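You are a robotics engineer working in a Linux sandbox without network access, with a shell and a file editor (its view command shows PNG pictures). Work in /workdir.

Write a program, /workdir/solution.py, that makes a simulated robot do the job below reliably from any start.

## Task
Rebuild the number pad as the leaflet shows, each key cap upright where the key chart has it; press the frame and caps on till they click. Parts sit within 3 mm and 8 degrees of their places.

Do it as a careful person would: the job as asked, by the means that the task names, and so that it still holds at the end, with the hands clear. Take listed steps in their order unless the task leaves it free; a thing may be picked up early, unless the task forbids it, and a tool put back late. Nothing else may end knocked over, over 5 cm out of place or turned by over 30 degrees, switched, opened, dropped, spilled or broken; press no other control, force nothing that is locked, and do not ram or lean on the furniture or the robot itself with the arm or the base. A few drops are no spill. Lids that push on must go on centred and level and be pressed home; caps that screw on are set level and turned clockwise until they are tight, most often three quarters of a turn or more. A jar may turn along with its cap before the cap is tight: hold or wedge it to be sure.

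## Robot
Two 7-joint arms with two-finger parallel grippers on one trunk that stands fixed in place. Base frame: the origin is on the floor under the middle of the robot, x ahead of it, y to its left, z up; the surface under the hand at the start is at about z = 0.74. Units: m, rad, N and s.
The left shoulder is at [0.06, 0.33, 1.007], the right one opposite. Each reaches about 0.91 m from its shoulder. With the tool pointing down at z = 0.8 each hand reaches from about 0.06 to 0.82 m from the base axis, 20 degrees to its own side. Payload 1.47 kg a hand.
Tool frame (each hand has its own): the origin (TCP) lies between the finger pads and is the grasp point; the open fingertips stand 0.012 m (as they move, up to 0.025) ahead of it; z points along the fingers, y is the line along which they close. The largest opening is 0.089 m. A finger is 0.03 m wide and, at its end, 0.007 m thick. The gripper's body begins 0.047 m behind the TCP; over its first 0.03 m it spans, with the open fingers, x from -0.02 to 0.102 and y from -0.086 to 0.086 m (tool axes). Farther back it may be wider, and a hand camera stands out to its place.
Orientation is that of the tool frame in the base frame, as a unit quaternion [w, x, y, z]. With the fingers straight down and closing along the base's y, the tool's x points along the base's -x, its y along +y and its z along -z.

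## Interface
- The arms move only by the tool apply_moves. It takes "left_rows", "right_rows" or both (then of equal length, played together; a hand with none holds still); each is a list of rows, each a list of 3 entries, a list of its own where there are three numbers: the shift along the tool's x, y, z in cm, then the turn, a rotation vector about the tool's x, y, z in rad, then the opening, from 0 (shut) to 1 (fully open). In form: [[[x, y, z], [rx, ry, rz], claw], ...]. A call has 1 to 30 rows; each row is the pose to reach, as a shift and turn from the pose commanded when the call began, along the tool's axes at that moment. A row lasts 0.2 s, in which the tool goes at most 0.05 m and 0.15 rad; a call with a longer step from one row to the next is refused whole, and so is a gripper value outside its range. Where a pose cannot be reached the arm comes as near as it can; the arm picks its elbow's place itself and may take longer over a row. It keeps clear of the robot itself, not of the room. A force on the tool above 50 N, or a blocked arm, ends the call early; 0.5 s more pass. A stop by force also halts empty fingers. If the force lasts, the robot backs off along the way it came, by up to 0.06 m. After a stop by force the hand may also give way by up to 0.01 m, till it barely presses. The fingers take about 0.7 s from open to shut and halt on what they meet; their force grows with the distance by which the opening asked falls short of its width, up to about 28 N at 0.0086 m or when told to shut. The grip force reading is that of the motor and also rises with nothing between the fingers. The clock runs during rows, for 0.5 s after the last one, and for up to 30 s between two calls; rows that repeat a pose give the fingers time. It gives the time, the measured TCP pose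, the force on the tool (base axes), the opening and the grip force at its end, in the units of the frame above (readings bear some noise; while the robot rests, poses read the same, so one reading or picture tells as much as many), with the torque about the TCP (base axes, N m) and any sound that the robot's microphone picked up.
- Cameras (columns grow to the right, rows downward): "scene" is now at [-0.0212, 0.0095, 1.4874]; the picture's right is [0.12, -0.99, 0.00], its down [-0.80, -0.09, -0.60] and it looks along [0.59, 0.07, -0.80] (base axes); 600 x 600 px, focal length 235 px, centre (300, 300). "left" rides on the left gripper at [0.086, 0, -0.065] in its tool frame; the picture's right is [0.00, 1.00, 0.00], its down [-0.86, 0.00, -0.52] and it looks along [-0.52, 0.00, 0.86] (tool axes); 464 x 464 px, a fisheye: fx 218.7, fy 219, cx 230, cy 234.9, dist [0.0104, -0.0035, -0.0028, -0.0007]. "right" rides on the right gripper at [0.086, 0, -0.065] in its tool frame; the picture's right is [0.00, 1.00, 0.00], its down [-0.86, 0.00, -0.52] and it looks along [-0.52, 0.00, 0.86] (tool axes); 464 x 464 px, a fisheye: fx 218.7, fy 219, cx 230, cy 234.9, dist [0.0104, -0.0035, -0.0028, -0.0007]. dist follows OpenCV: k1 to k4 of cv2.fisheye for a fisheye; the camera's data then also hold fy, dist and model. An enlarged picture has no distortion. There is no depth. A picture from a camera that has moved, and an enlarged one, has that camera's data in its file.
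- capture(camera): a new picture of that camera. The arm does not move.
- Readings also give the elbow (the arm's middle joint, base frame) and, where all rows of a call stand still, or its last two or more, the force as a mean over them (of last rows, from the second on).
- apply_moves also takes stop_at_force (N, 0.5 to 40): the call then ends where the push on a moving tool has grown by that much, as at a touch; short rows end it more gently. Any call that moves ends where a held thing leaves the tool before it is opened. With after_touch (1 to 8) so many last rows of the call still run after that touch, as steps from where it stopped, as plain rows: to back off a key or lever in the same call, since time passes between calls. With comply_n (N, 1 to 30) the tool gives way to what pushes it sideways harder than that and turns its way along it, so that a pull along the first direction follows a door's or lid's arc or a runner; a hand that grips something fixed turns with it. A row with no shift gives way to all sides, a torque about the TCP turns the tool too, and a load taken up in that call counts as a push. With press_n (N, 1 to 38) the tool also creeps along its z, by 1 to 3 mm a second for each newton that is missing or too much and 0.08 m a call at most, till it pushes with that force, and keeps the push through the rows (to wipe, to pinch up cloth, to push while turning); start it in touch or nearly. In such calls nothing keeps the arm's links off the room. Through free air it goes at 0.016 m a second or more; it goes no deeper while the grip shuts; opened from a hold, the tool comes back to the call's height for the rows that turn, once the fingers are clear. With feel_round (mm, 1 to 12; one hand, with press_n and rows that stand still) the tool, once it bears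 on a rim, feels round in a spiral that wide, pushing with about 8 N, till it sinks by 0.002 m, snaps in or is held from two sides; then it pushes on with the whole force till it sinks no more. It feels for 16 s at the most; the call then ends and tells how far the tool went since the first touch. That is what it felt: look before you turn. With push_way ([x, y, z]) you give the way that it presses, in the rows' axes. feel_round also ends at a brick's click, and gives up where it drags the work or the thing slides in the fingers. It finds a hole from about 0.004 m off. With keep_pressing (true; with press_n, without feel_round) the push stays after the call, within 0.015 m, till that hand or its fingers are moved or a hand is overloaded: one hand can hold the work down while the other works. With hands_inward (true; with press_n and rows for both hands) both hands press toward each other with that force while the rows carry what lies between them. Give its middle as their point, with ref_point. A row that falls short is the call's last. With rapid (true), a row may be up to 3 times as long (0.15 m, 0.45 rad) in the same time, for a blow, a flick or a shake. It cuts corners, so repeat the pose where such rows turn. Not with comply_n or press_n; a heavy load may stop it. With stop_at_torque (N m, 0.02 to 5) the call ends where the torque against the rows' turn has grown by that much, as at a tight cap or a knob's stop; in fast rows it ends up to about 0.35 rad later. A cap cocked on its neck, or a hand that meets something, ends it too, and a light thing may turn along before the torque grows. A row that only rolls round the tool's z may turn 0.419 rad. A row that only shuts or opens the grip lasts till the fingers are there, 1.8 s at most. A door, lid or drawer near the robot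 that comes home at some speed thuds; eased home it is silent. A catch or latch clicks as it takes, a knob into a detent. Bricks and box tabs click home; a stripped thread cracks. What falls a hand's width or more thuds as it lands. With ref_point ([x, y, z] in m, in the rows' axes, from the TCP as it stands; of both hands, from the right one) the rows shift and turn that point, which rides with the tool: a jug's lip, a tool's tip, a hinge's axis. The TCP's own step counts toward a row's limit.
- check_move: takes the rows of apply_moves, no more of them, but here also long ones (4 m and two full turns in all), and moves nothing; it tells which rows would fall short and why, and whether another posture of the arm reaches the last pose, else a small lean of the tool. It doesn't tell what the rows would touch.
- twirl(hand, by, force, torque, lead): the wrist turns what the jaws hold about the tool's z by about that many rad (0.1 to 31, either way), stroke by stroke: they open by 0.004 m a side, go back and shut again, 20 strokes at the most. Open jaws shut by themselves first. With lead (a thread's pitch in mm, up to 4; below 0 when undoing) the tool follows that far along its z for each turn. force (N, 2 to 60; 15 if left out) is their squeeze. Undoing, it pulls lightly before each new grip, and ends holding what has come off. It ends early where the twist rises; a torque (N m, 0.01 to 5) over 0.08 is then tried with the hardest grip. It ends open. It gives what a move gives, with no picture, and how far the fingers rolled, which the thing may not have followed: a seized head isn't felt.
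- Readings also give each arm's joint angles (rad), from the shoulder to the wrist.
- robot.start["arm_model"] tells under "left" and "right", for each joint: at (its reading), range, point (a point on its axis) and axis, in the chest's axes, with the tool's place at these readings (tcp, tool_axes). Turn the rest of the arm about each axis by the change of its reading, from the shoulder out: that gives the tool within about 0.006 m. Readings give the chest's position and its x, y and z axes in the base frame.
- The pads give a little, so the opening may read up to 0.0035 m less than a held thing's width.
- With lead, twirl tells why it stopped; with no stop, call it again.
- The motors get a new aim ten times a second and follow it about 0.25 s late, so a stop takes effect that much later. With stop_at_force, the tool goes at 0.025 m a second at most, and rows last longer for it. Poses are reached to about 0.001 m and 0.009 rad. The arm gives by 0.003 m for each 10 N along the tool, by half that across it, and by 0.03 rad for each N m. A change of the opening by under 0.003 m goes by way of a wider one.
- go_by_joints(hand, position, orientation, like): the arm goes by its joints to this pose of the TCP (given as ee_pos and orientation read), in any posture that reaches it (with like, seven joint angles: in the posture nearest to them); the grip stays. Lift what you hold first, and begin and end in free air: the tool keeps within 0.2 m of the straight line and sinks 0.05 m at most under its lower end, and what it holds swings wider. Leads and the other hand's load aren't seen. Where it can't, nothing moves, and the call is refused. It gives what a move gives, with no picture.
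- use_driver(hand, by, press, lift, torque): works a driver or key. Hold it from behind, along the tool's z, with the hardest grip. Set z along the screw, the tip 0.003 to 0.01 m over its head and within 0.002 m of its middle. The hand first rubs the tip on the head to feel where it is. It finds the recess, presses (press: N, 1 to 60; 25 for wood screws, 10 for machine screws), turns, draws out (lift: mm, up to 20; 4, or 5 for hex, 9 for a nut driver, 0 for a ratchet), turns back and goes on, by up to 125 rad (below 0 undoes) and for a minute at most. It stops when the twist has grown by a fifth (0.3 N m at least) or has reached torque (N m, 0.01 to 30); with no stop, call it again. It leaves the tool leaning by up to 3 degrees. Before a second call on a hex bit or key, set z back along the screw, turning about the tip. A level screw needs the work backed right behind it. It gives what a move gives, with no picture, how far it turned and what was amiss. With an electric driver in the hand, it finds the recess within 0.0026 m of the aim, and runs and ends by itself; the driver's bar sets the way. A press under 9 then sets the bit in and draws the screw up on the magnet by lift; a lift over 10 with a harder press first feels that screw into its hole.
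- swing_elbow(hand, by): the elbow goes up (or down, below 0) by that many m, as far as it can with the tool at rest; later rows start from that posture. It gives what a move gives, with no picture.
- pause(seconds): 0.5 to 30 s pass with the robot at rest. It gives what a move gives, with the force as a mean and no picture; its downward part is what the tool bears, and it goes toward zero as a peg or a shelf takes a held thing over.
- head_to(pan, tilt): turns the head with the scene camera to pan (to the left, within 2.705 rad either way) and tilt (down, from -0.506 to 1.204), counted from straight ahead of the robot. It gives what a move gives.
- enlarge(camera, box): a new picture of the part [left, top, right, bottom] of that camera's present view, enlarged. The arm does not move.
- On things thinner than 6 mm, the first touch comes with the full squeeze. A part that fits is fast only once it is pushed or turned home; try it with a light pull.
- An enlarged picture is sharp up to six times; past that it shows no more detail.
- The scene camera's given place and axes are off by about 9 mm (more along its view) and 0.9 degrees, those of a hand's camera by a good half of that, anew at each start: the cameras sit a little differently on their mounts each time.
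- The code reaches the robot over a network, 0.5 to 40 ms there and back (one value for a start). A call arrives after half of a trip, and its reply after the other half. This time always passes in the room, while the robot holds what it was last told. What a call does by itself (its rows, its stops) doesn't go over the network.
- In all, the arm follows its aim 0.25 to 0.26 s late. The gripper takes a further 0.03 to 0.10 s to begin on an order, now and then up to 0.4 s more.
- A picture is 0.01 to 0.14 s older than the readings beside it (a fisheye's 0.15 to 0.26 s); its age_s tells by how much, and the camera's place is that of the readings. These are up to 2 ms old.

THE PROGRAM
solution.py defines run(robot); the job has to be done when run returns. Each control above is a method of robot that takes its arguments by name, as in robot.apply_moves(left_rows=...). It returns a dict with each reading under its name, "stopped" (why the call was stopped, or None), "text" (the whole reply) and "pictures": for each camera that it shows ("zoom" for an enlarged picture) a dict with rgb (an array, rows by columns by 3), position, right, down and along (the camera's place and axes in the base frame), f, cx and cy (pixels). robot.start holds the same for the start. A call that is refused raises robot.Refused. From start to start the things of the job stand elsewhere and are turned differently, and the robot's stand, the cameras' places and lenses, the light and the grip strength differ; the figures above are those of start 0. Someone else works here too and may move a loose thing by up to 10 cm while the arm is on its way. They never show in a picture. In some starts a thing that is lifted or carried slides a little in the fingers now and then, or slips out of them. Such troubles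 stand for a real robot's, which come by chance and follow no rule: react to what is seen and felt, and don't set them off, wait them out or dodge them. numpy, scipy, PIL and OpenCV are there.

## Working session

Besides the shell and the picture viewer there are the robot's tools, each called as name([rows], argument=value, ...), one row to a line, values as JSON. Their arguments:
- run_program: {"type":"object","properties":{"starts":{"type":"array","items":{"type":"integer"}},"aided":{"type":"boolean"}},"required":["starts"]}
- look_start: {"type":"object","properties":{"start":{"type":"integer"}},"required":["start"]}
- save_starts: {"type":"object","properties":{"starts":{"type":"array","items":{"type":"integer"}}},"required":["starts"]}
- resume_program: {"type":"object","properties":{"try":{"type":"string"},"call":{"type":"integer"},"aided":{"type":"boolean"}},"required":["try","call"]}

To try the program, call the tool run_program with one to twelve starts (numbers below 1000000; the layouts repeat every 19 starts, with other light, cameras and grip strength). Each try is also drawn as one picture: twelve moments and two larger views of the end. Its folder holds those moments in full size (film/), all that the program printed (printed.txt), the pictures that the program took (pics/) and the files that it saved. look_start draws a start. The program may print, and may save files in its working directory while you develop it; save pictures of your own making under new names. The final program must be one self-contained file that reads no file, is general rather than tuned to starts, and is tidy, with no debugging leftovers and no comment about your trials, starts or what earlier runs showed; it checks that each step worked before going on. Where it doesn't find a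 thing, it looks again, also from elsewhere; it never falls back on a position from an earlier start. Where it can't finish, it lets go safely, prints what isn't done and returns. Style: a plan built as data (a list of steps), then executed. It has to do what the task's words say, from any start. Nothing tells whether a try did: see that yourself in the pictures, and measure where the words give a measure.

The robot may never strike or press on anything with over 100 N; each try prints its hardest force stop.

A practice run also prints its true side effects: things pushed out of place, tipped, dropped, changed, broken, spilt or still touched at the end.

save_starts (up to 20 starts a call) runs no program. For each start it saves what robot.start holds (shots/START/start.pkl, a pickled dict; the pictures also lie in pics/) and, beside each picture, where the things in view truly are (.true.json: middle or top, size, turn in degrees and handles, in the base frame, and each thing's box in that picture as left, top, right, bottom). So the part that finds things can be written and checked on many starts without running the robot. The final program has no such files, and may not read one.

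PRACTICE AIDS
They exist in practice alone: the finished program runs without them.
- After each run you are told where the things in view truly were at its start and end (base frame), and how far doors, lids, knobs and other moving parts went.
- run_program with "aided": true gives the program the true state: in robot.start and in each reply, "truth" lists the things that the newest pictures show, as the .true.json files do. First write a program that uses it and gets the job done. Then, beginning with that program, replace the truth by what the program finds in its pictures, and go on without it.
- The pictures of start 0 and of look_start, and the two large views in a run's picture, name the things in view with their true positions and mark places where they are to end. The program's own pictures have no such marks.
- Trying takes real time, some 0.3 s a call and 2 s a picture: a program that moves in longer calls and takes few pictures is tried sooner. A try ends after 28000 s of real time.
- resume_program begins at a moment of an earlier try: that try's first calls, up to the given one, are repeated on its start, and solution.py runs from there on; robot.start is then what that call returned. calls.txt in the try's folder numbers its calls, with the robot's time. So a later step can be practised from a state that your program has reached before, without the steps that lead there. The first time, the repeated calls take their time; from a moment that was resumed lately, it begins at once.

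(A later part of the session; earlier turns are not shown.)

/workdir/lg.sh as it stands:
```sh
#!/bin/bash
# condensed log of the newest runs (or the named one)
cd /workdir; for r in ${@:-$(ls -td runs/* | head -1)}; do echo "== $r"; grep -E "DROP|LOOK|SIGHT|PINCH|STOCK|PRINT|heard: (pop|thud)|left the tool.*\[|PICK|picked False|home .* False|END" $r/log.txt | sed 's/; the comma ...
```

run_program(starts=[69,70,71,72,73,74,75,76,77,78], aided=true)

```text
start 69: the program ran to its end; ended at 1075 s after 851 calls; force stops 0; side effects: none; picture: runs/031_start69/film.png
truly, at the start (base frame, m): keypad case middle [0.701, 0.027, 0.753], turned -88.0 degrees; switch board middle [0.698, 0.164, 0.746], turned -94.0 degrees; top frame middle [0.67, 0.307, 0.752], turned 97.0 degrees; key cap middle [0.754, -0.245, 0.746], turned 9.0 degrees; key cap middle [0.574, 0.211, 0.746], turned 170.0 degrees; key cap middle [0.737, -0.131, 0.746], turned 41.0 degrees; key cap middle [0.636, -0.092, 0.746], turned 16.0 degrees; key cap middle [0.549, 0.077, 0.746], turned 131.0 degrees; key cap middle [0.712, -0.3, 0.746], turned 129.0 degrees; key cap middle [0.778, -0.195, 0.746], turned 154.0 degrees; key cap middle [0.437, -0.084, 0.746], turned 171.0 degrees; key cap middle [0.517, 0.013, 0.746], turned -34.0 degrees; key cap middle [0.551, -0.106, 0.746], turned 131.0 degrees; key cap middle [0.763, -0.048, 0.746], turned 154.0 degrees; key cap middle [0.61, -0.23, 0.746], turned 90.0 degrees
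truly, at the end (base frame, m): keypad case middle [0.623, 0.045, 0.753], turned -88.0 degrees; switch board middle [0.623, 0.045, 0.763], turned -88.0 degrees; top frame middle [0.623, 0.045, 0.771], turned -88.0 degrees; key cap middle [0.68, 0.066, 0.778], turned -88.0 degrees; key cap middle [0.681, 0.047, 0.778], turned -88.0 degrees; key cap middle [0.682, 0.027, 0.778], turned -88.0 degrees; key cap middle [0.651, 0.065, 0.778], turned -88.0 degrees; key cap middle [0.652, 0.046, 0.778], turned -88.0 degrees; key cap middle [0.652, 0.026, 0.778], turned -88.0 degrees; key cap middle [0.622, 0.064, 0.778], turned -88.0 degrees; key cap middle [0.622, 0.045, 0.778], turned -88.0 degrees; key cap middle [0.623, 0.025, 0.778], turned -88.0 degrees; key cap middle [0.592, 0.063, 0.778], turned -88.0 degrees; key cap middle [0.593, 0.044, 0.778], turned -88.0 degrees; key cap middle [0.593, 0.024, 0.778], turned -88.0 degrees; key cap middle [0.563, 0.043, 0.778], turned -89.0 degrees
The number pad is rebuilt.

start 70: the program ran to its end; ended at 1114 s after 919 calls; force stops 0; side effects: none; picture: runs/031_start70/film.png
truly, at the start (base frame, m): keypad case middle [0.625, 0.056, 0.753], turned -91.0 degrees; switch board middle [0.614, 0.166, 0.746], turned -88.0 degrees; top frame middle [0.516, 0.28, 0.752], turned -82.0 degrees; key cap middle [0.58, -0.106, 0.746], turned -75.0 degrees; key cap middle [0.411, 0.045, 0.746], turned 22.0 degrees; key cap middle [0.637, -0.039, 0.746], turned -21.0 degrees; key cap middle [0.381, -0.07, 0.746], turned -63.0 degrees; key cap middle [0.563, -0.148, 0.746], turned 158.0 degrees; key cap middle [0.604, -0.256, 0.746], turned 132.0 degrees; key cap middle [0.419, -0.171, 0.746],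 turned -30.0 degrees; key cap middle [0.69, -0.224, 0.746], turned 103.0 degrees; key cap middle [0.632, -0.168, 0.746], turned -122.0 degrees; key cap middle [0.433, 0.123, 0.746], turned -89.0 degrees; key cap middle [0.68, -0.023, 0.746], turned 41.0 degrees; key cap middle [0.481, -0.148, 0.746], turned -115.0 degrees; key cap middle [0.575, -0.032, 0.746], turned 53.0 degrees
truly, at the end (base frame, m): keypad case middle [0.623, 0.057, 0.753], turned -91.0 degrees; switch board middle [0.623, 0.057, 0.763], turned -91.0 degrees; top frame middle [0.623, 0.057, 0.771], turned -91.0 degrees; key cap middle [0.681, 0.075, 0.778], turned -91.0 degrees; key cap middle [0.681, 0.056, 0.778], turned -90.0 degrees; key cap middle [0.68, 0.036, 0.778], turned -90.0 degrees; key cap middle [0.651, 0.076, 0.778], turned -90.0 degrees; key cap middle [0.651, 0.056, 0.778], turned -91.0 degrees; key cap middle [0.651, 0.037, 0.778], turned -90.0 degrees; key cap middle [0.622, 0.076, 0.778], turned -91.0 degrees; key cap middle [0.622, 0.057, 0.778], turned -91.0 degrees; key cap middle [0.621, 0.037, 0.778], turned -92.0 degrees; key cap middle [0.592, 0.076, 0.778], turned -90.0 degrees; key cap middle [0.592, 0.057, 0.778], turned -91.0 degrees; key cap middle [0.592, 0.037, 0.778], turned -91.0 degrees; key cap middle [0.563, 0.057, 0.778], turned -90.0 degrees
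Trouble while trying to press on the cap 6: stopped (right hand): the held thing left the tool; the commanded pose is now the measured one.
The number pad is rebuilt.

start 71: the program ran to its end; ended at 1200 s after 968 calls; force stops 0; side effects: none; picture: runs/031_start71/film.png
truly, at the start (base frame, m): keypad case middle [0.407, 0.066, 0.753], turned 160.0 degrees; switch board middle [0.607, 0.176, 0.746], turned -77.0 degrees; top frame middle [0.545, 0.323, 0.752], turned -99.0 degrees; key cap middle [0.605, -0.062, 0.746], turned -87.0 degrees; key cap middle [0.418, -0.152, 0.746], turned 167.0 degrees; key cap middle [0.542, -0.131, 0.746], turned -32.0 degrees; key cap middle [0.55, -0.274, 0.746], turned -40.0 degrees; key cap middle [0.612, 0.075, 0.746], turned -70.0 degrees; key cap middle [0.454, -0.092, 0.746], turned -66.0 degrees; key cap middle [0.688, -0.242, 0.746], turned -147.0 degrees; key cap middle [0.626, 0.003, 0.746], turned 6.0 degrees; key cap middle [0.511, -0.089, 0.746], turned 154.0 degrees; key cap middle [0.671, -0.02, 0.746], turned -31.0 degrees; key cap middle [0.404, -0.244, 0.746], turned -135.0 degrees; key cap middle [0.628, -0.292, 0.746], turned 72.0 degrees
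truly, at the end (base frame, m): keypad case middle [0.401, 0.063, 0.753], turned 162.0 degrees; switch board middle [0.401, 0.063, 0.763], turned 162.0 degrees; top frame middle [0.401, 0.063, 0.771], turned 162.0 degrees; key cap middle [0.401, 0.002, 0.778], turned 162.0 degrees; key cap middle [0.383, 0.008, 0.778], turned 160.0 degrees; key cap middle [0.364, 0.014, 0.778], turned 162.0 degrees; key cap middle [0.41, 0.03, 0.778], turned 161.0 degrees; key cap middle [0.392, 0.036, 0.778], turned 162.0 degrees; key cap middle [0.373, 0.042, 0.778], turned 162.0 degrees; key cap middle [0.42, 0.058, 0.778], turned 162.0 degrees; key cap middle [0.401, 0.064, 0.778], turned 162.0 degrees; key cap middle [0.383, 0.07, 0.778], turned 162.0 degrees; key cap middle [0.429, 0.086, 0.778], turned 162.0 degrees; key cap middle [0.41, 0.092, 0.778], turned 162.0 degrees; key cap middle [0.392, 0.098, 0.778], turned 162.0 degrees; key cap middle [0.419, 0.12, 0.778], turned 161.0 degrees
Trouble while trying to press on the cap 6: stopped (left hand): the held thing left the tool; the commanded pose is now the measured one.
The number pad is rebuilt.

start 72: the program ran to its end; ended at 1052 s after 851 calls; force stops 0; side effects: none; picture: runs/031_start72/film.png
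truly, at the start (base frame, m): keypad case middle [0.602, -0.026, 0.753], turned 88.0 degrees; switch board middle [0.597, 0.111, 0.746], turned -89.0 degrees; top frame middle [0.547, 0.289, 0.752], turned -55.0 degrees; key cap middle [0.406, -0.184, 0.746], turned 145.0 degrees; key cap middle [0.556, -0.102, 0.746], turned -57.0 degrees; key cap middle [0.705, 0.06, 0.746], turned 101.0 degrees; key cap middle [0.437, -0.02, 0.746], turned 63.0 degrees; key cap middle [0.453, -0.193, 0.746], turned 117.0 degrees; key cap middle [0.69, -0.242, 0.746], turned -137.0 degrees; key cap middle [0.602, -0.221, 0.746], turned 150.0 degrees; key cap middle [0.69, 0.248, 0.746], turned -22.0 degrees; key cap middle [0.561, -0.155, 0.746], turned -125.0 degrees; key cap middle [0.41, 0.047, 0.746], turned 146.0 degrees; key cap middle [0.467, -0.085, 0.746], turned -41.0 degrees; key cap middle [0.364, -0.097, 0.746], turned 159.0 degrees; key cap middle [0.639, -0.148, 0.746], turned -106.0 degrees
truly, at the end (base frame, m): keypad case middle [0.601, -0.025, 0.753], turned 88.0 degrees; switch board middle [0.601, -0.025, 0.763], turned 88.0 degrees; top frame middle [0.601, -0.025, 0.771], turned 88.0 degrees; key cap middle [0.543, -0.042, 0.778], turned 89.0 degrees; key cap middle [0.543, -0.023, 0.778], turned 88.0 degrees; key cap middle [0.544, -0.004, 0.778], turned 89.0 degrees; key cap middle [0.572, -0.044, 0.778], turned 88.0 degrees; key cap middle [0.573, -0.024, 0.778], turned 88.0 degrees; key cap middle [0.574, -0.005, 0.778], turned 88.0 degrees; key cap middle [0.602, -0.045, 0.778], turned 88.0 degrees; key cap middle [0.602, -0.025, 0.778], turned 88.0 degrees; key cap middle [0.603, -0.006, 0.778], turned 88.0 degrees; key cap middle [0.631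, -0.046, 0.778], turned 88.0 degrees; key cap middle [0.632, -0.026, 0.778], turned 88.0 degrees; key cap middle [0.632, -0.007, 0.778], turned 88.0 degrees; key cap middle [0.661, -0.027, 0.778], turned 88.0 degrees
Trouble while trying to press on the cap 5: stopped (left hand): the held thing left the tool; the commanded pose is now the measured one.
The number pad is rebuilt.

start 73: the program ran to its end; ended at 854 s after 707 calls; force stops 0; side effects: none; picture: runs/031_start73/film.png
truly, at the start (base frame, m): keypad case middle [0.583, 0.052, 0.753], turned -98.0 degrees; switch board middle [0.612, 0.194, 0.746], turned -84.0 degrees; top frame middle [0.439, 0.317, 0.752], turned 77.0 degrees; key cap middle [0.662, -0.202, 0.746], turned -140.0 degrees; key cap middle [0.587, -0.187, 0.746], turned -140.0 degrees; key cap middle [0.63, -0.142, 0.746], turned -136.0 degrees; key cap middle [0.485, -0.122, 0.746], turned 81.0 degrees; key cap middle [0.581, -0.032, 0.746], turned -60.0 degrees; key cap middle [0.632, -0.093, 0.746], turned 139.0 degrees; key cap middle [0.729, -0.044, 0.746], turned -159.0 degrees; key cap middle [0.712, -0.091, 0.746], turned -163.0 degrees; key cap middle [0.672, -0.148, 0.746], turned 115.0 degrees; key cap middle [0.389, -0.143, 0.746], turned 98.0 degrees; key cap middle [0.453, 0.035, 0.746], turned 172.0 degrees; key cap middle [0.518, -0.057, 0.746], turned -39.0 degrees; key cap middle [0.651, -0.304, 0.746], turned -78.0 degrees
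truly, at the end (base frame, m): keypad case middle [0.583, 0.052, 0.753], turned -98.0 degrees; switch board middle [0.583, 0.052, 0.763], turned -98.0 degrees; top frame middle [0.583, 0.052, 0.771], turned -98.0 degrees; key cap middle [0.643, 0.064, 0.778], turned -98.0 degrees; key cap middle [0.64, 0.045, 0.778], turned -98.0 degrees; key cap middle [0.638, 0.025, 0.778], turned -99.0 degrees; key cap middle [0.614, 0.068, 0.778], turned -98.0 degrees; key cap middle [0.611, 0.048, 0.778], turned -97.0 degrees; key cap middle [0.609, 0.029, 0.778], turned -98.0 degrees; key cap middle [0.585, 0.072, 0.778], turned -98.0 degrees; key cap middle [0.582, 0.052, 0.778], turned -98.0 degrees; key cap middle [0.579, 0.033, 0.778], turned -97.0 degrees; key cap middle [0.555, 0.076, 0.778], turned -98.0 degrees; key cap middle [0.553, 0.056, 0.778], turned -98.0 degrees; key cap middle [0.55, 0.037, 0.778], turned -97.0 degrees; key cap middle [0.524, 0.06, 0.778], turned -98.0 degrees
The number pad is rebuilt.

start 74: the program ran to its end; ended at 1117 s after 926 calls; force stops 0; side effects: none; picture: runs/031_start74/film.png
truly, at the start (base frame, m): keypad case middle [0.687, 0.016, 0.753], turned -88.0 degrees; switch board middle [0.693, 0.113, 0.746], turned -88.0 degrees; top frame middle [0.706, 0.223, 0.752], turned -92.0 degrees; key cap middle [0.818, -0.267, 0.746], turned 77.0 degrees; key cap middle [0.729, -0.212, 0.746], turned 135.0 degrees; key cap middle [0.823, 0.034, 0.746], turned 170.0 degrees; key cap middle [0.6, -0.066, 0.746], turned -51.0 degrees; key cap middle [0.663, -0.289, 0.746], turned 47.0 degrees; key cap middle [0.586, -0.109, 0.746], turned 90.0 degrees; key cap middle [0.745, -0.091, 0.746], turned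 -80.0 degrees; key cap middle [0.585, -0.182, 0.746], turned 74.0 degrees; key cap middle [0.739, -0.131, 0.746], turned 69.0 degrees; key cap middle [0.639, -0.066, 0.746], turned -8.0 degrees; key cap middle [0.538, -0.004, 0.746], turned 114.0 degrees; key cap middle [0.812, -0.08, 0.746], turned -46.0 degrees; key cap middle [0.66, -0.181, 0.746], turned 127.0 degrees
truly, at the end (base frame, m): keypad case middle [0.619, 0.01, 0.753], turned -89.0 degrees; switch board middle [0.619, 0.01, 0.763], turned -89.0 degrees; top frame middle [0.619, 0.01, 0.771], turned -88.0 degrees; key cap middle [0.676, 0.031, 0.778], turned -88.0 degrees; key cap middle [0.677, 0.012, 0.778], turned -88.0 degrees; key cap middle [0.677, -0.008, 0.778], turned -88.0 degrees; key cap middle [0.647, 0.031, 0.778], turned -88.0 degrees; key cap middle [0.647, 0.011, 0.778], turned -89.0 degrees; key cap middle [0.648, -0.008, 0.778], turned -88.0 degrees; key cap middle [0.617, 0.03, 0.778], turned -88.0 degrees; key cap middle [0.618, 0.01, 0.778], turned -89.0 degrees; key cap middle [0.618, -0.009, 0.778], turned -88.0 degrees; key cap middle [0.588, 0.029, 0.778], turned -88.0 degrees; key cap middle [0.588, 0.01, 0.778], turned -88.0 degrees; key cap middle [0.589, -0.01, 0.778], turned -89.0 degrees; key cap middle [0.559, 0.009, 0.778], turned -89.0 degrees
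The number pad is rebuilt.

start 75: the program ran to its end; ended at 950 s after 810 calls; force stops 0; side effects: none; picture: runs/031_start75/film.png
truly, at the start (base frame, m): keypad case middle [0.425, 0.131, 0.753], turned -163.0 degrees; switch board middle [0.611, 0.122, 0.746], turned -99.0 degrees; top frame middle [0.484, 0.32, 0.752], turned 81.0 degrees; key cap middle [0.458, -0.171, 0.746], turned 15.0 degrees; key cap middle [0.547, -0.031, 0.746], turned -7.0 degrees; key cap middle [0.546, -0.218, 0.746], turned -145.0 degrees; key cap middle [0.609, -0.013, 0.746], turned -102.0 degrees; key cap middle [0.537, 0.05, 0.746], turned -158.0 degrees; key cap middle [0.743, 0.112, 0.746], turned 6.0 degrees; key cap middle [0.657, -0.075, 0.746], turned 97.0 degrees; key cap middle [0.572, -0.127, 0.746], turned -1.0 degrees; key cap middle [0.645, -0.118, 0.746], turned 73.0 degrees; key cap middle [0.696, -0.263, 0.746], turned -50.0 degrees; key cap middle [0.673, 0.231, 0.746], turned -153.0 degrees; key cap middle [0.679, -0.01, 0.746], turned -115.0 degrees; key cap middle [0.605, -0.161, 0.746], turned 88.0 degrees
truly, at the end (base frame, m): keypad case middle [0.425, 0.131, 0.753], turned -163.0 degrees; switch board middle [0.425, 0.132, 0.763], turned -163.0 degrees; top frame middle [0.425, 0.131, 0.771], turned -163.0 degrees; key cap middle [0.461, 0.082, 0.778], turned -163.0 degrees; key cap middle [0.443, 0.076, 0.778], turned -162.0 degrees; key cap middle [0.424, 0.071, 0.778], turned -163.0 degrees; key cap middle [0.453, 0.11, 0.778], turned -163.0 degrees; key cap middle [0.434, 0.105, 0.778], turned -162.0 degrees; key cap middle [0.415, 0.099, 0.778], turned -162.0 degrees; key cap middle [0.444, 0.139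, 0.778], turned -163.0 degrees; key cap middle [0.425, 0.133, 0.778], turned -163.0 degrees; key cap middle [0.407, 0.127, 0.778], turned -162.0 degrees; key cap middle [0.435, 0.167, 0.778], turned -163.0 degrees; key cap middle [0.416, 0.161, 0.778], turned -163.0 degrees; key cap middle [0.398, 0.155, 0.778], turned -163.0 degrees; key cap middle [0.408, 0.189, 0.778], turned -163.0 degrees
The number pad is rebuilt.

start 76: the program ran to its end; ended at 1942 s after 1486 calls; force stops 0; side effects: none; picture: runs/031_start76/film.png
truly, at the start (base frame, m): keypad case middle [0.614, 0.052, 0.753], turned -101.0 degrees; switch board middle [0.631, 0.184, 0.746], turned -85.0 degrees; top frame middle [0.549, 0.304, 0.752], turned 105.0 degrees; key cap middle [0.631, -0.081, 0.746], turned -151.0 degrees; key cap middle [0.376, 0.048, 0.746], turned -123.0 degrees; key cap middle [0.729, -0.062, 0.746], turned 35.0 degrees; key cap middle [0.441, -0.023, 0.746], turned 64.0 degrees; key cap middle [0.581, -0.043, 0.746], turned -78.0 degrees; key cap middle [0.746, 0.16, 0.746], turned 175.0 degrees; key cap middle [0.448, -0.167, 0.746], turned 141.0 degrees; key cap middle [0.701, -0.127, 0.746], turned -107.0 degrees; key cap middle [0.519, -0.157, 0.746], turned 81.0 degrees; key cap middle [0.684, -0.185, 0.746], turned 37.0 degrees; key cap middle [0.444, 0.059, 0.746], turned -155.0 degrees; key cap middle [0.467, 0.179, 0.746], turned -4.0 degrees; key cap middle [0.584, -0.123, 0.746], turned 78.0 degrees
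truly, at the end (base frame, m): keypad case middle [0.614, 0.052, 0.753], turned -101.0 degrees; switch board middle [0.614, 0.052, 0.763], turned -100.0 degrees; top frame middle [0.614, 0.052, 0.771], turned -101.0 degrees; key cap middle [0.674, 0.06, 0.778], turned -101.0 degrees; key cap middle [0.671, 0.041, 0.778], turned -103.0 degrees; key cap middle [0.667, 0.022, 0.778], turned -100.0 degrees; key cap middle [0.645, 0.066, 0.778], turned -100.0 degrees; key cap middle [0.642, 0.047, 0.778], turned -100.0 degrees; key cap middle [0.638, 0.027, 0.778], turned -100.0 degrees; key cap middle [0.616, 0.071, 0.778], turned -101.0 degrees; key cap middle [0.613, 0.052, 0.778], turned -100.0 degrees; key cap middle [0.609, 0.033, 0.778], turned -100.0 degrees; key cap middle [0.587, 0.076, 0.778], turned -101.0 degrees; key cap middle [0.584, 0.057, 0.778], turned -100.0 degrees; key cap middle [0.58, 0.038, 0.778], turned -100.0 degrees; key cap middle [0.555, 0.062, 0.778], turned -101.0 degrees
Trouble while trying to press on the cap 7: 7 has slipped out of the fingers.
Trouble while trying to press on the cap 4: stopped (left hand): the held thing left the tool; the commanded pose is now the measured one.
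Trouble while trying to press on the cap 0: 0 is not where it was.
Trouble while trying to press on the cap 0: stopped (right hand): the held thing left the tool; the commanded pose is now the measured one.
The number pad is rebuilt.

start 77: the program ran to its end; ended at 1965 s after 1462 calls; force stops 0; side effects: none; picture: runs/031_start77/film.png
truly, at the start (base frame, m): keypad case middle [0.475, -0.213, 0.753], turned 104.0 degrees; switch board middle [0.532, 0.151, 0.746], turned -58.0 degrees; top frame middle [0.684, 0.314, 0.752], turned -111.0 degrees; key cap middle [0.516, -0.108, 0.746], turned 9.0 degrees; key cap middle [0.736, -0.274, 0.746], turned 155.0 degrees; key cap middle [0.83, -0.114, 0.746], turned 146.0 degrees; key cap middle [0.571, 0.013, 0.746], turned 174.0 degrees; key cap middle [0.744, -0.079, 0.746], turned 145.0 degrees; key cap middle [0.779, 0.065, 0.746], turned -160.0 degrees; key cap middle [0.709, -0.23, 0.746], turned -79.0 degrees; key cap middle [0.733, 0.191, 0.746], turned -144.0 degrees; key cap middle [0.62, -0.17, 0.746], turned -113.0 degrees; key cap middle [0.73, 0.055, 0.746], turned 144.0 degrees; key cap middle [0.537, -0.022, 0.746], turned 82.0 degrees; key cap middle [0.584, -0.03, 0.746], turned -90.0 degrees; key cap middle [0.644, 0.032, 0.746], turned 74.0 degrees
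truly, at the end (base frame, m): keypad case middle [0.475, -0.213, 0.753], turned 104.0 degrees; switch board middle [0.475, -0.212, 0.763], turned 104.0 degrees; top frame middle [0.475, -0.213, 0.771], turned 104.0 degrees; key cap middle [0.424, -0.246, 0.778], turned 104.0 degrees; key cap middle [0.419, -0.227, 0.778], turned 105.0 degrees; key cap middle [0.414, -0.208, 0.778], turned 105.0 degrees; key cap middle [0.452, -0.238, 0.778], turned 105.0 degrees; key cap middle [0.448, -0.22, 0.778], turned 104.0 degrees; key cap middle [0.443, -0.201, 0.778], turned 104.0 degrees; key cap middle [0.481, -0.231, 0.778], turned 104.0 degrees; key cap middle [0.476, -0.212, 0.778], turned 104.0 degrees; key cap middle [0.471, -0.193, 0.778], turned 105.0 degrees; key cap middle [0.51, -0.224, 0.778], turned 104.0 degrees; key cap middle [0.505, -0.205, 0.778], turned 105.0 degrees; key cap middle [0.5, -0.186, 0.778], turned 105.0 degrees; key cap middle [0.533, -0.197, 0.778], turned 104.0 degrees
Trouble while trying to set the switch board on the case's pegs: stopped (left hand): the held thing left the tool; the commanded pose is now the measured one.
Trouble while trying to press on the cap 8: stopped (right hand): the held thing left the tool; the commanded pose is now the measured one.
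Trouble while trying to press on the cap 4: stopped (right hand): the held thing left the tool; the commanded pose is now the measured one.
Trouble while trying to press on the cap 3: stopped (right hand): the held thing left the tool; the commanded pose is now the measured one.
The number pad is rebuilt.

start 78: the program ran to its end; ended at 848 s after 724 calls; force stops 0; side effects: none; picture: runs/031_start78/film.png
truly, at the start (base frame, m): keypad case middle [0.653, -0.051, 0.753], turned -106.0 degrees; switch board middle [0.566, 0.069, 0.746], turned -86.0 degrees; top frame middle [0.65, 0.175, 0.752], turned -93.0 degrees; key cap middle [0.5, -0.121, 0.746], turned 164.0 degrees; key cap middle [0.523, -0.226, 0.746], turned 133.0 degrees; key cap middle [0.475, -0.181, 0.746], turned 180.0 degrees; key cap middle [0.665, -0.263, 0.746], turned 91.0 degrees; key cap middle [0.408, -0.077, 0.746], turned -46.0 degrees; key cap middle [0.488, -0.349, 0.746], turned -75.0 degrees; key cap middle [0.606, -0.207, 0.746], turned 43.0 degrees; key cap middle [0.433, -0.313, 0.746], turned -15.0 degrees; key cap middle [0.58, -0.355, 0.746], turned 67.0 degrees; key cap middle [0.449, -0.231, 0.746], turned 37.0 degrees; key cap middle [0.676, -0.181, 0.746], turned 21.0 degrees; key cap middle [0.476, -0.075, 0.746], turned -33.0 degrees; key cap middle [0.374, -0.282, 0.746], turned -84.0 degrees
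truly, at the end (base frame, m): keypad case middle [0.639, -0.05, 0.753], turned -106.0 degrees; switch board middle [0.639, -0.05, 0.763], turned -106.0 degrees; top frame middle [0.639, -0.05, 0.771], turned -106.0 degrees; key cap middle [0.7, -0.047, 0.778], turned -105.0 degrees; key cap middle [0.695, -0.066, 0.778], turned -106.0 degrees; key cap middle [0.689, -0.085, 0.778], turned -106.0 degrees; key cap middle [0.672, -0.039, 0.778], turned -107.0 degrees; key cap middle [0.666, -0.058, 0.778], turned -106.0 degrees; key cap middle [0.661, -0.076, 0.778], turned -107.0 degrees; key cap middle [0.644, -0.031, 0.778], turned -107.0 degrees; key cap middle [0.638, -0.049, 0.778], turned -106.0 degrees; key cap middle [0.633, -0.068, 0.778], turned -106.0 degrees; key cap middle [0.615, -0.023, 0.778], turned -107.0 degrees; key cap middle [0.61, -0.041, 0.778], turned -106.0 degrees; key cap middle [0.604, -0.06, 0.778], turned -106.0 degrees; key cap middle [0.581, -0.033, 0.778], turned -106.0 degrees
The number pad is rebuilt.
```

```bash
cd /workdir; mkdir -p backup; cp -r dev backup/dev_031; for s in 69 70 71 72 73 74 75 76 77 78; do r=runs/031_start$s; echo "$s snaps $(grep -o 'heard: [a-z, ]*' $r/log.txt | grep -o snap | wc -l) pops $(grep -c 'heard.*pop' $r/log.txt) homeFalse $(grep -c 'home .* False' $r/log.txt) pickedFalse $(grep -c 'picked False' $r/log.txt) felt $(grep -c 'felt round' $r/log.txt) leant $(grep -c 'leant on' $r/trace.txt) $(grep -o 'hardest press[^|]*' $r/trace.txt | tail -1) $(grep END $r/log.txt)"; done; ./lg.sh runs/031_start7[01267] | grep -E "==|LOOK|PINCH|STOCK missing \['" | cut -c14-150
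```

```text
69 snaps 14 pops 0 homeFalse 0 pickedFalse 0 felt 1 leant 0  1074.5 #851 END real 1587
70 snaps 14 pops 0 homeFalse 0 pickedFalse 0 felt 1 leant 0  1113.5 #919 END real 1708
71 snaps 14 pops 0 homeFalse 0 pickedFalse 0 felt 1 leant 0  1200.4 #968 END real 1819
72 snaps 14 pops 0 homeFalse 0 pickedFalse 0 felt 0 leant 0  1052.0 #851 END real 1703
73 snaps 14 pops 0 homeFalse 0 pickedFalse 0 felt 1 leant 0   853.7 #707 END real 1331
74 snaps 14 pops 0 homeFalse 0 pickedFalse 0 felt 1 leant 0  1116.9 #926 END real 1553
75 snaps 14 pops 0 homeFalse 0 pickedFalse 0 felt 0 leant 0   950.3 #810 END real 1467
76 snaps 14 pops 0 homeFalse 0 pickedFalse 1 felt 1 leant 0  1941.8 #1486 END real 2637
77 snaps 14 pops 0 homeFalse 0 pickedFalse 0 felt 1 leant 0  1964.6 #1462 END real 2752
78 snaps 14 pops 0 homeFalse 0 pickedFalse 0 felt 0 leant 0   847.6 #724 END real 1286
tart70
 STOCK missing ['6'] odd [[612.0, -21.0]]
 LOOK 6 4 views size [60. 60.] score 0.67 [77.  -8.6  8.5] tilt 105 err [-0.3 -0.3 -0.5] true tilt 106
 LOOK 6 4 views size [60. 60.] score 0.69 [77.1 -8.6  8.7] tilt 106 err [-0.2 -0.3 -0.3] true tilt 106
 PINCH 6 right cost 6.0 open 28 lean -0.25 lay 1.05 then tilt 32 spot [630. -60.]
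 LOOK 6 4 views size [60. 60.] score 0.83 [119.4   7.    6.6] tilt 1 err [-0.2  0.2  0.6] true tilt 0
tart71
 STOCK missing ['6'] odd [[438.0, -44.0], [481.0, 388.0]]
 LOOK 6 4 views size [60. 60.] score 0.59 [-71.4  87.1   7. ] tilt 177 err [0.4 0.  1. ] true tilt 180
 LOOK 6 4 views size [60. 60.] score 0.57 [-71.9  86.5   8.2] tilt 165 err [1.1 0.4 2.2] true tilt 180
 PINCH 6 right cost 8.9 open 28 lean -0.25 lay 0.75 then tilt 107 spot [470. -30.]
 LOOK 6 4 views size [60. 60.] score 0.46 [-97.2  71.6   9. ] tilt 95 err [-0.2 -0.3 -0. ] true tilt 96
 PINCH 6 right cost 5.5 open 28 lean -0.25 lay 1.05 then tilt 20 spot [470. -40.]
 LOOK 6 4 views size [60. 60.] score 0.69 [-99.5  78.3   6.7] tilt 1 err [-0.2  0.6  0.7] true tilt 0
tart72
 LOOK 5 4 views size [60. 60.] score 0.68 [-159.2  133.5    7. ] tilt 2 err [0.4 0.2 1. ] true tilt 0
 LOOK 5 4 views size [60. 60.] score 0.70 [-158.9  133.4    6.7] tilt 1 err [0.6 0.4 0.7] true tilt 0
tart76
 STOCK missing ['7'] odd []
 LOOK 7 4 views size [136.2 238.2] score 0.39 [-19.5  55.8  42.4] tilt 14 err [-2.6  0.8  3.4] true tilt 0
 LOOK 7 4 views size [60. 60.] score 0.49 [-20.2  58.4  42.7] tilt 9 err [0.1 0.9 3.7] true tilt 0
 PINCH 7 left cost 3.3 open 28 lean 0.00 lay 0.00 then tilt 9 spot [670. 140.]
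 LOOK 7 4 views size [60. 60.] score 0.71 [-96.6  39.1   6.8] tilt 1 err [0.2 0.6 0.8] true tilt 0
 STOCK missing ['4'] odd [[449.0, -30.0]]
 LOOK 4 4 views size [60. 60.] score 0.48 [ 108.3 -144.9    9. ] tilt 96 err [-0.6  0.1  0. ] true tilt 96
 LOOK 4 4 views size [60. 60.] score 0.48 [ 108.5 -144.8    8.7] tilt 99 err [-0.4 -0.1 -0.3] true tilt 96
 PINCH 4 right cost 5.4 open 28 lean -0.25 lay 1.05 then tilt 24 spot [450. -30.]
 LOOK 4 4 views size [60. 60.] score 0.72 [ 110.2 -145.6    6.7] tilt 1 err [-0.5  0.3  0.7] true tilt 0
  STOCK missing ['0'] odd [[659.0, -126.0]]
  LOOK 0 4 views size [60. 60.] score 0.63 [164.4  75.9   7.2] tilt 174 err [1.3 0.2 1.2] true tilt 180
  LOOK 0 4 views size [60. 60.] score 0.63 [165.   74.8   7.2] tilt 174 err [ 0.1 -0.2  1.2] true tilt 180
  PINCH 0 right cost 9.5 open 28 lean 0.00 lay 1.05 then tilt 114 spot [ 660. -120.]
  LOOK 0 4 views size [60. 60.] score 0.65 [160.4  73.2   8.8] tilt 96 err [ 0.3  0.6 -0.2] true tilt 96
  PINCH 0 right cost 7.0 open 29 lean 0.00 lay 1.05 then tilt 39 spot [ 650. -120.]
  LOOK 0 4 views size [60. 60.] score 0.77 [161.9  66.2   6.6] tilt 1 err [0.3 0.5 0.6] true tilt 0
tart77
 LOOK board 4 views size [60. 60.] score 0.89 [ 339.6 -145.9    9.1] tilt 0 err [ 2.7 -0.6  3.1] true tilt 0
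 LOOK board 4 views size [60. 60.] score 0.89 [ 338.4 -142.6    9.1] tilt 0 err [-0.2 -2.5  3.1] true tilt 0
 STOCK missing ['8'] odd [[524.0, -258.0], [628.0, 386.0]]
 LOOK 8 4 views size [60. 60.] score 0.57 [-55.8 -36.4   9.1] tilt 94 err [0.1 0.3 0.1] true tilt 96
 LOOK 8 4 views size [60. 60.] score 0.57 [-55.8 -36.4   9. ] tilt 95 err [ 0.2  0.3 -0. ] true tilt 96
 PINCH 8 right cost 8.5 open 31 lean 0.00 lay 0.00 then tilt 95 spot [ 520. -300.]
 LOOK 8 4 views size [60. 60.] score 0.51 [-96.  -21.1   8.4] tilt 104 err [ 0.2  0.6 -0.6] true tilt 106
 PINCH 8 right cost 5.6 open 28 lean -0.25 lay 1.05 then tilt 29 spot [ 630. -320.]
 LOOK 8 4 views size [60. 60.] score 0.65 [-119.7 -117.9    6.6] tilt 1 err [-0.1  0.5  0.6] true tilt 0
 STOCK missing ['4'] odd [[532.0, -287.0]]
 LOOK 4 4 views size [60. 60.] score 0.60 [-83.1 -37.6   8.6] tilt 105 err [ 0.1 -0.6 -0.4] true tilt 106
 LOOK 4 4 views size [60. 60.] score 0.61 [-82.6 -37.9   8.6] tilt 105 err [ 0.2 -0.1 -0.4] true tilt 106
 PINCH 4 right cost 5.8 open 28 lean -0.25 lay 1.05 then tilt 30 spot [ 630. -320.]
 LOOK 4 4 views size [60. 60.] score 0.64 [-116.9 -119.3    6.7] tilt 1 err [ 0.6 -0.2  0.7] true tilt 0
  LOOK 3 4 views size [60. 60.] score 0.61 [  35.3 -107.4    6.6] tilt 1 err [-0.2  0.2  0.6] true tilt 0
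  LOOK 3 4 views size [60. 60.] score 0.59 [  34.8 -107.7    6.8] tilt 2 err [ 0.1 -0.2  0.8] true tilt 0
  PINCH 3 right cost 3.4 open 31 lean 0.00 lay 0.00 then tilt 0 spot [ 610. -140.]
  LOOK 3 4 views size [60. 60.] score 0.67 [  38.3 -147.1    6.6] tilt 1 err [ 0.5 -0.2  0.6] true tilt 0
```

```bash
cd /workdir && ls && cat mk.sh && wc -l dev/p*.py && awk 'length>120 {c[FILENAME]++} END {for (f in c) print f, c[f]}' dev/p*.py
```

```text
backup
dev
dev_ctx_c
lg.sh
lib0.py
mk.sh
mont.py
pics
pr.sh
runs
shots
solution.py
start0
#!/bin/bash
cd /workdir; cat dev/p1.py dev/p2.py dev/p3.py dev/p4.py dev/p5.py dev/p5b.py dev/p6.py dev/p7.py "$@" > solution.py; python3 -c "import solution" && wc -l solution.py
  135 dev/p1.py
  137 dev/p2.py
  272 dev/p3.py
  110 dev/p4.py
  119 dev/p5.py
  181 dev/p5b.py
  198 dev/p6.py
  592 dev/p7.py
 1744 total
dev/p6.py 4
dev/p2.py 1
dev/p7.py 5
dev/p5b.py 3
```

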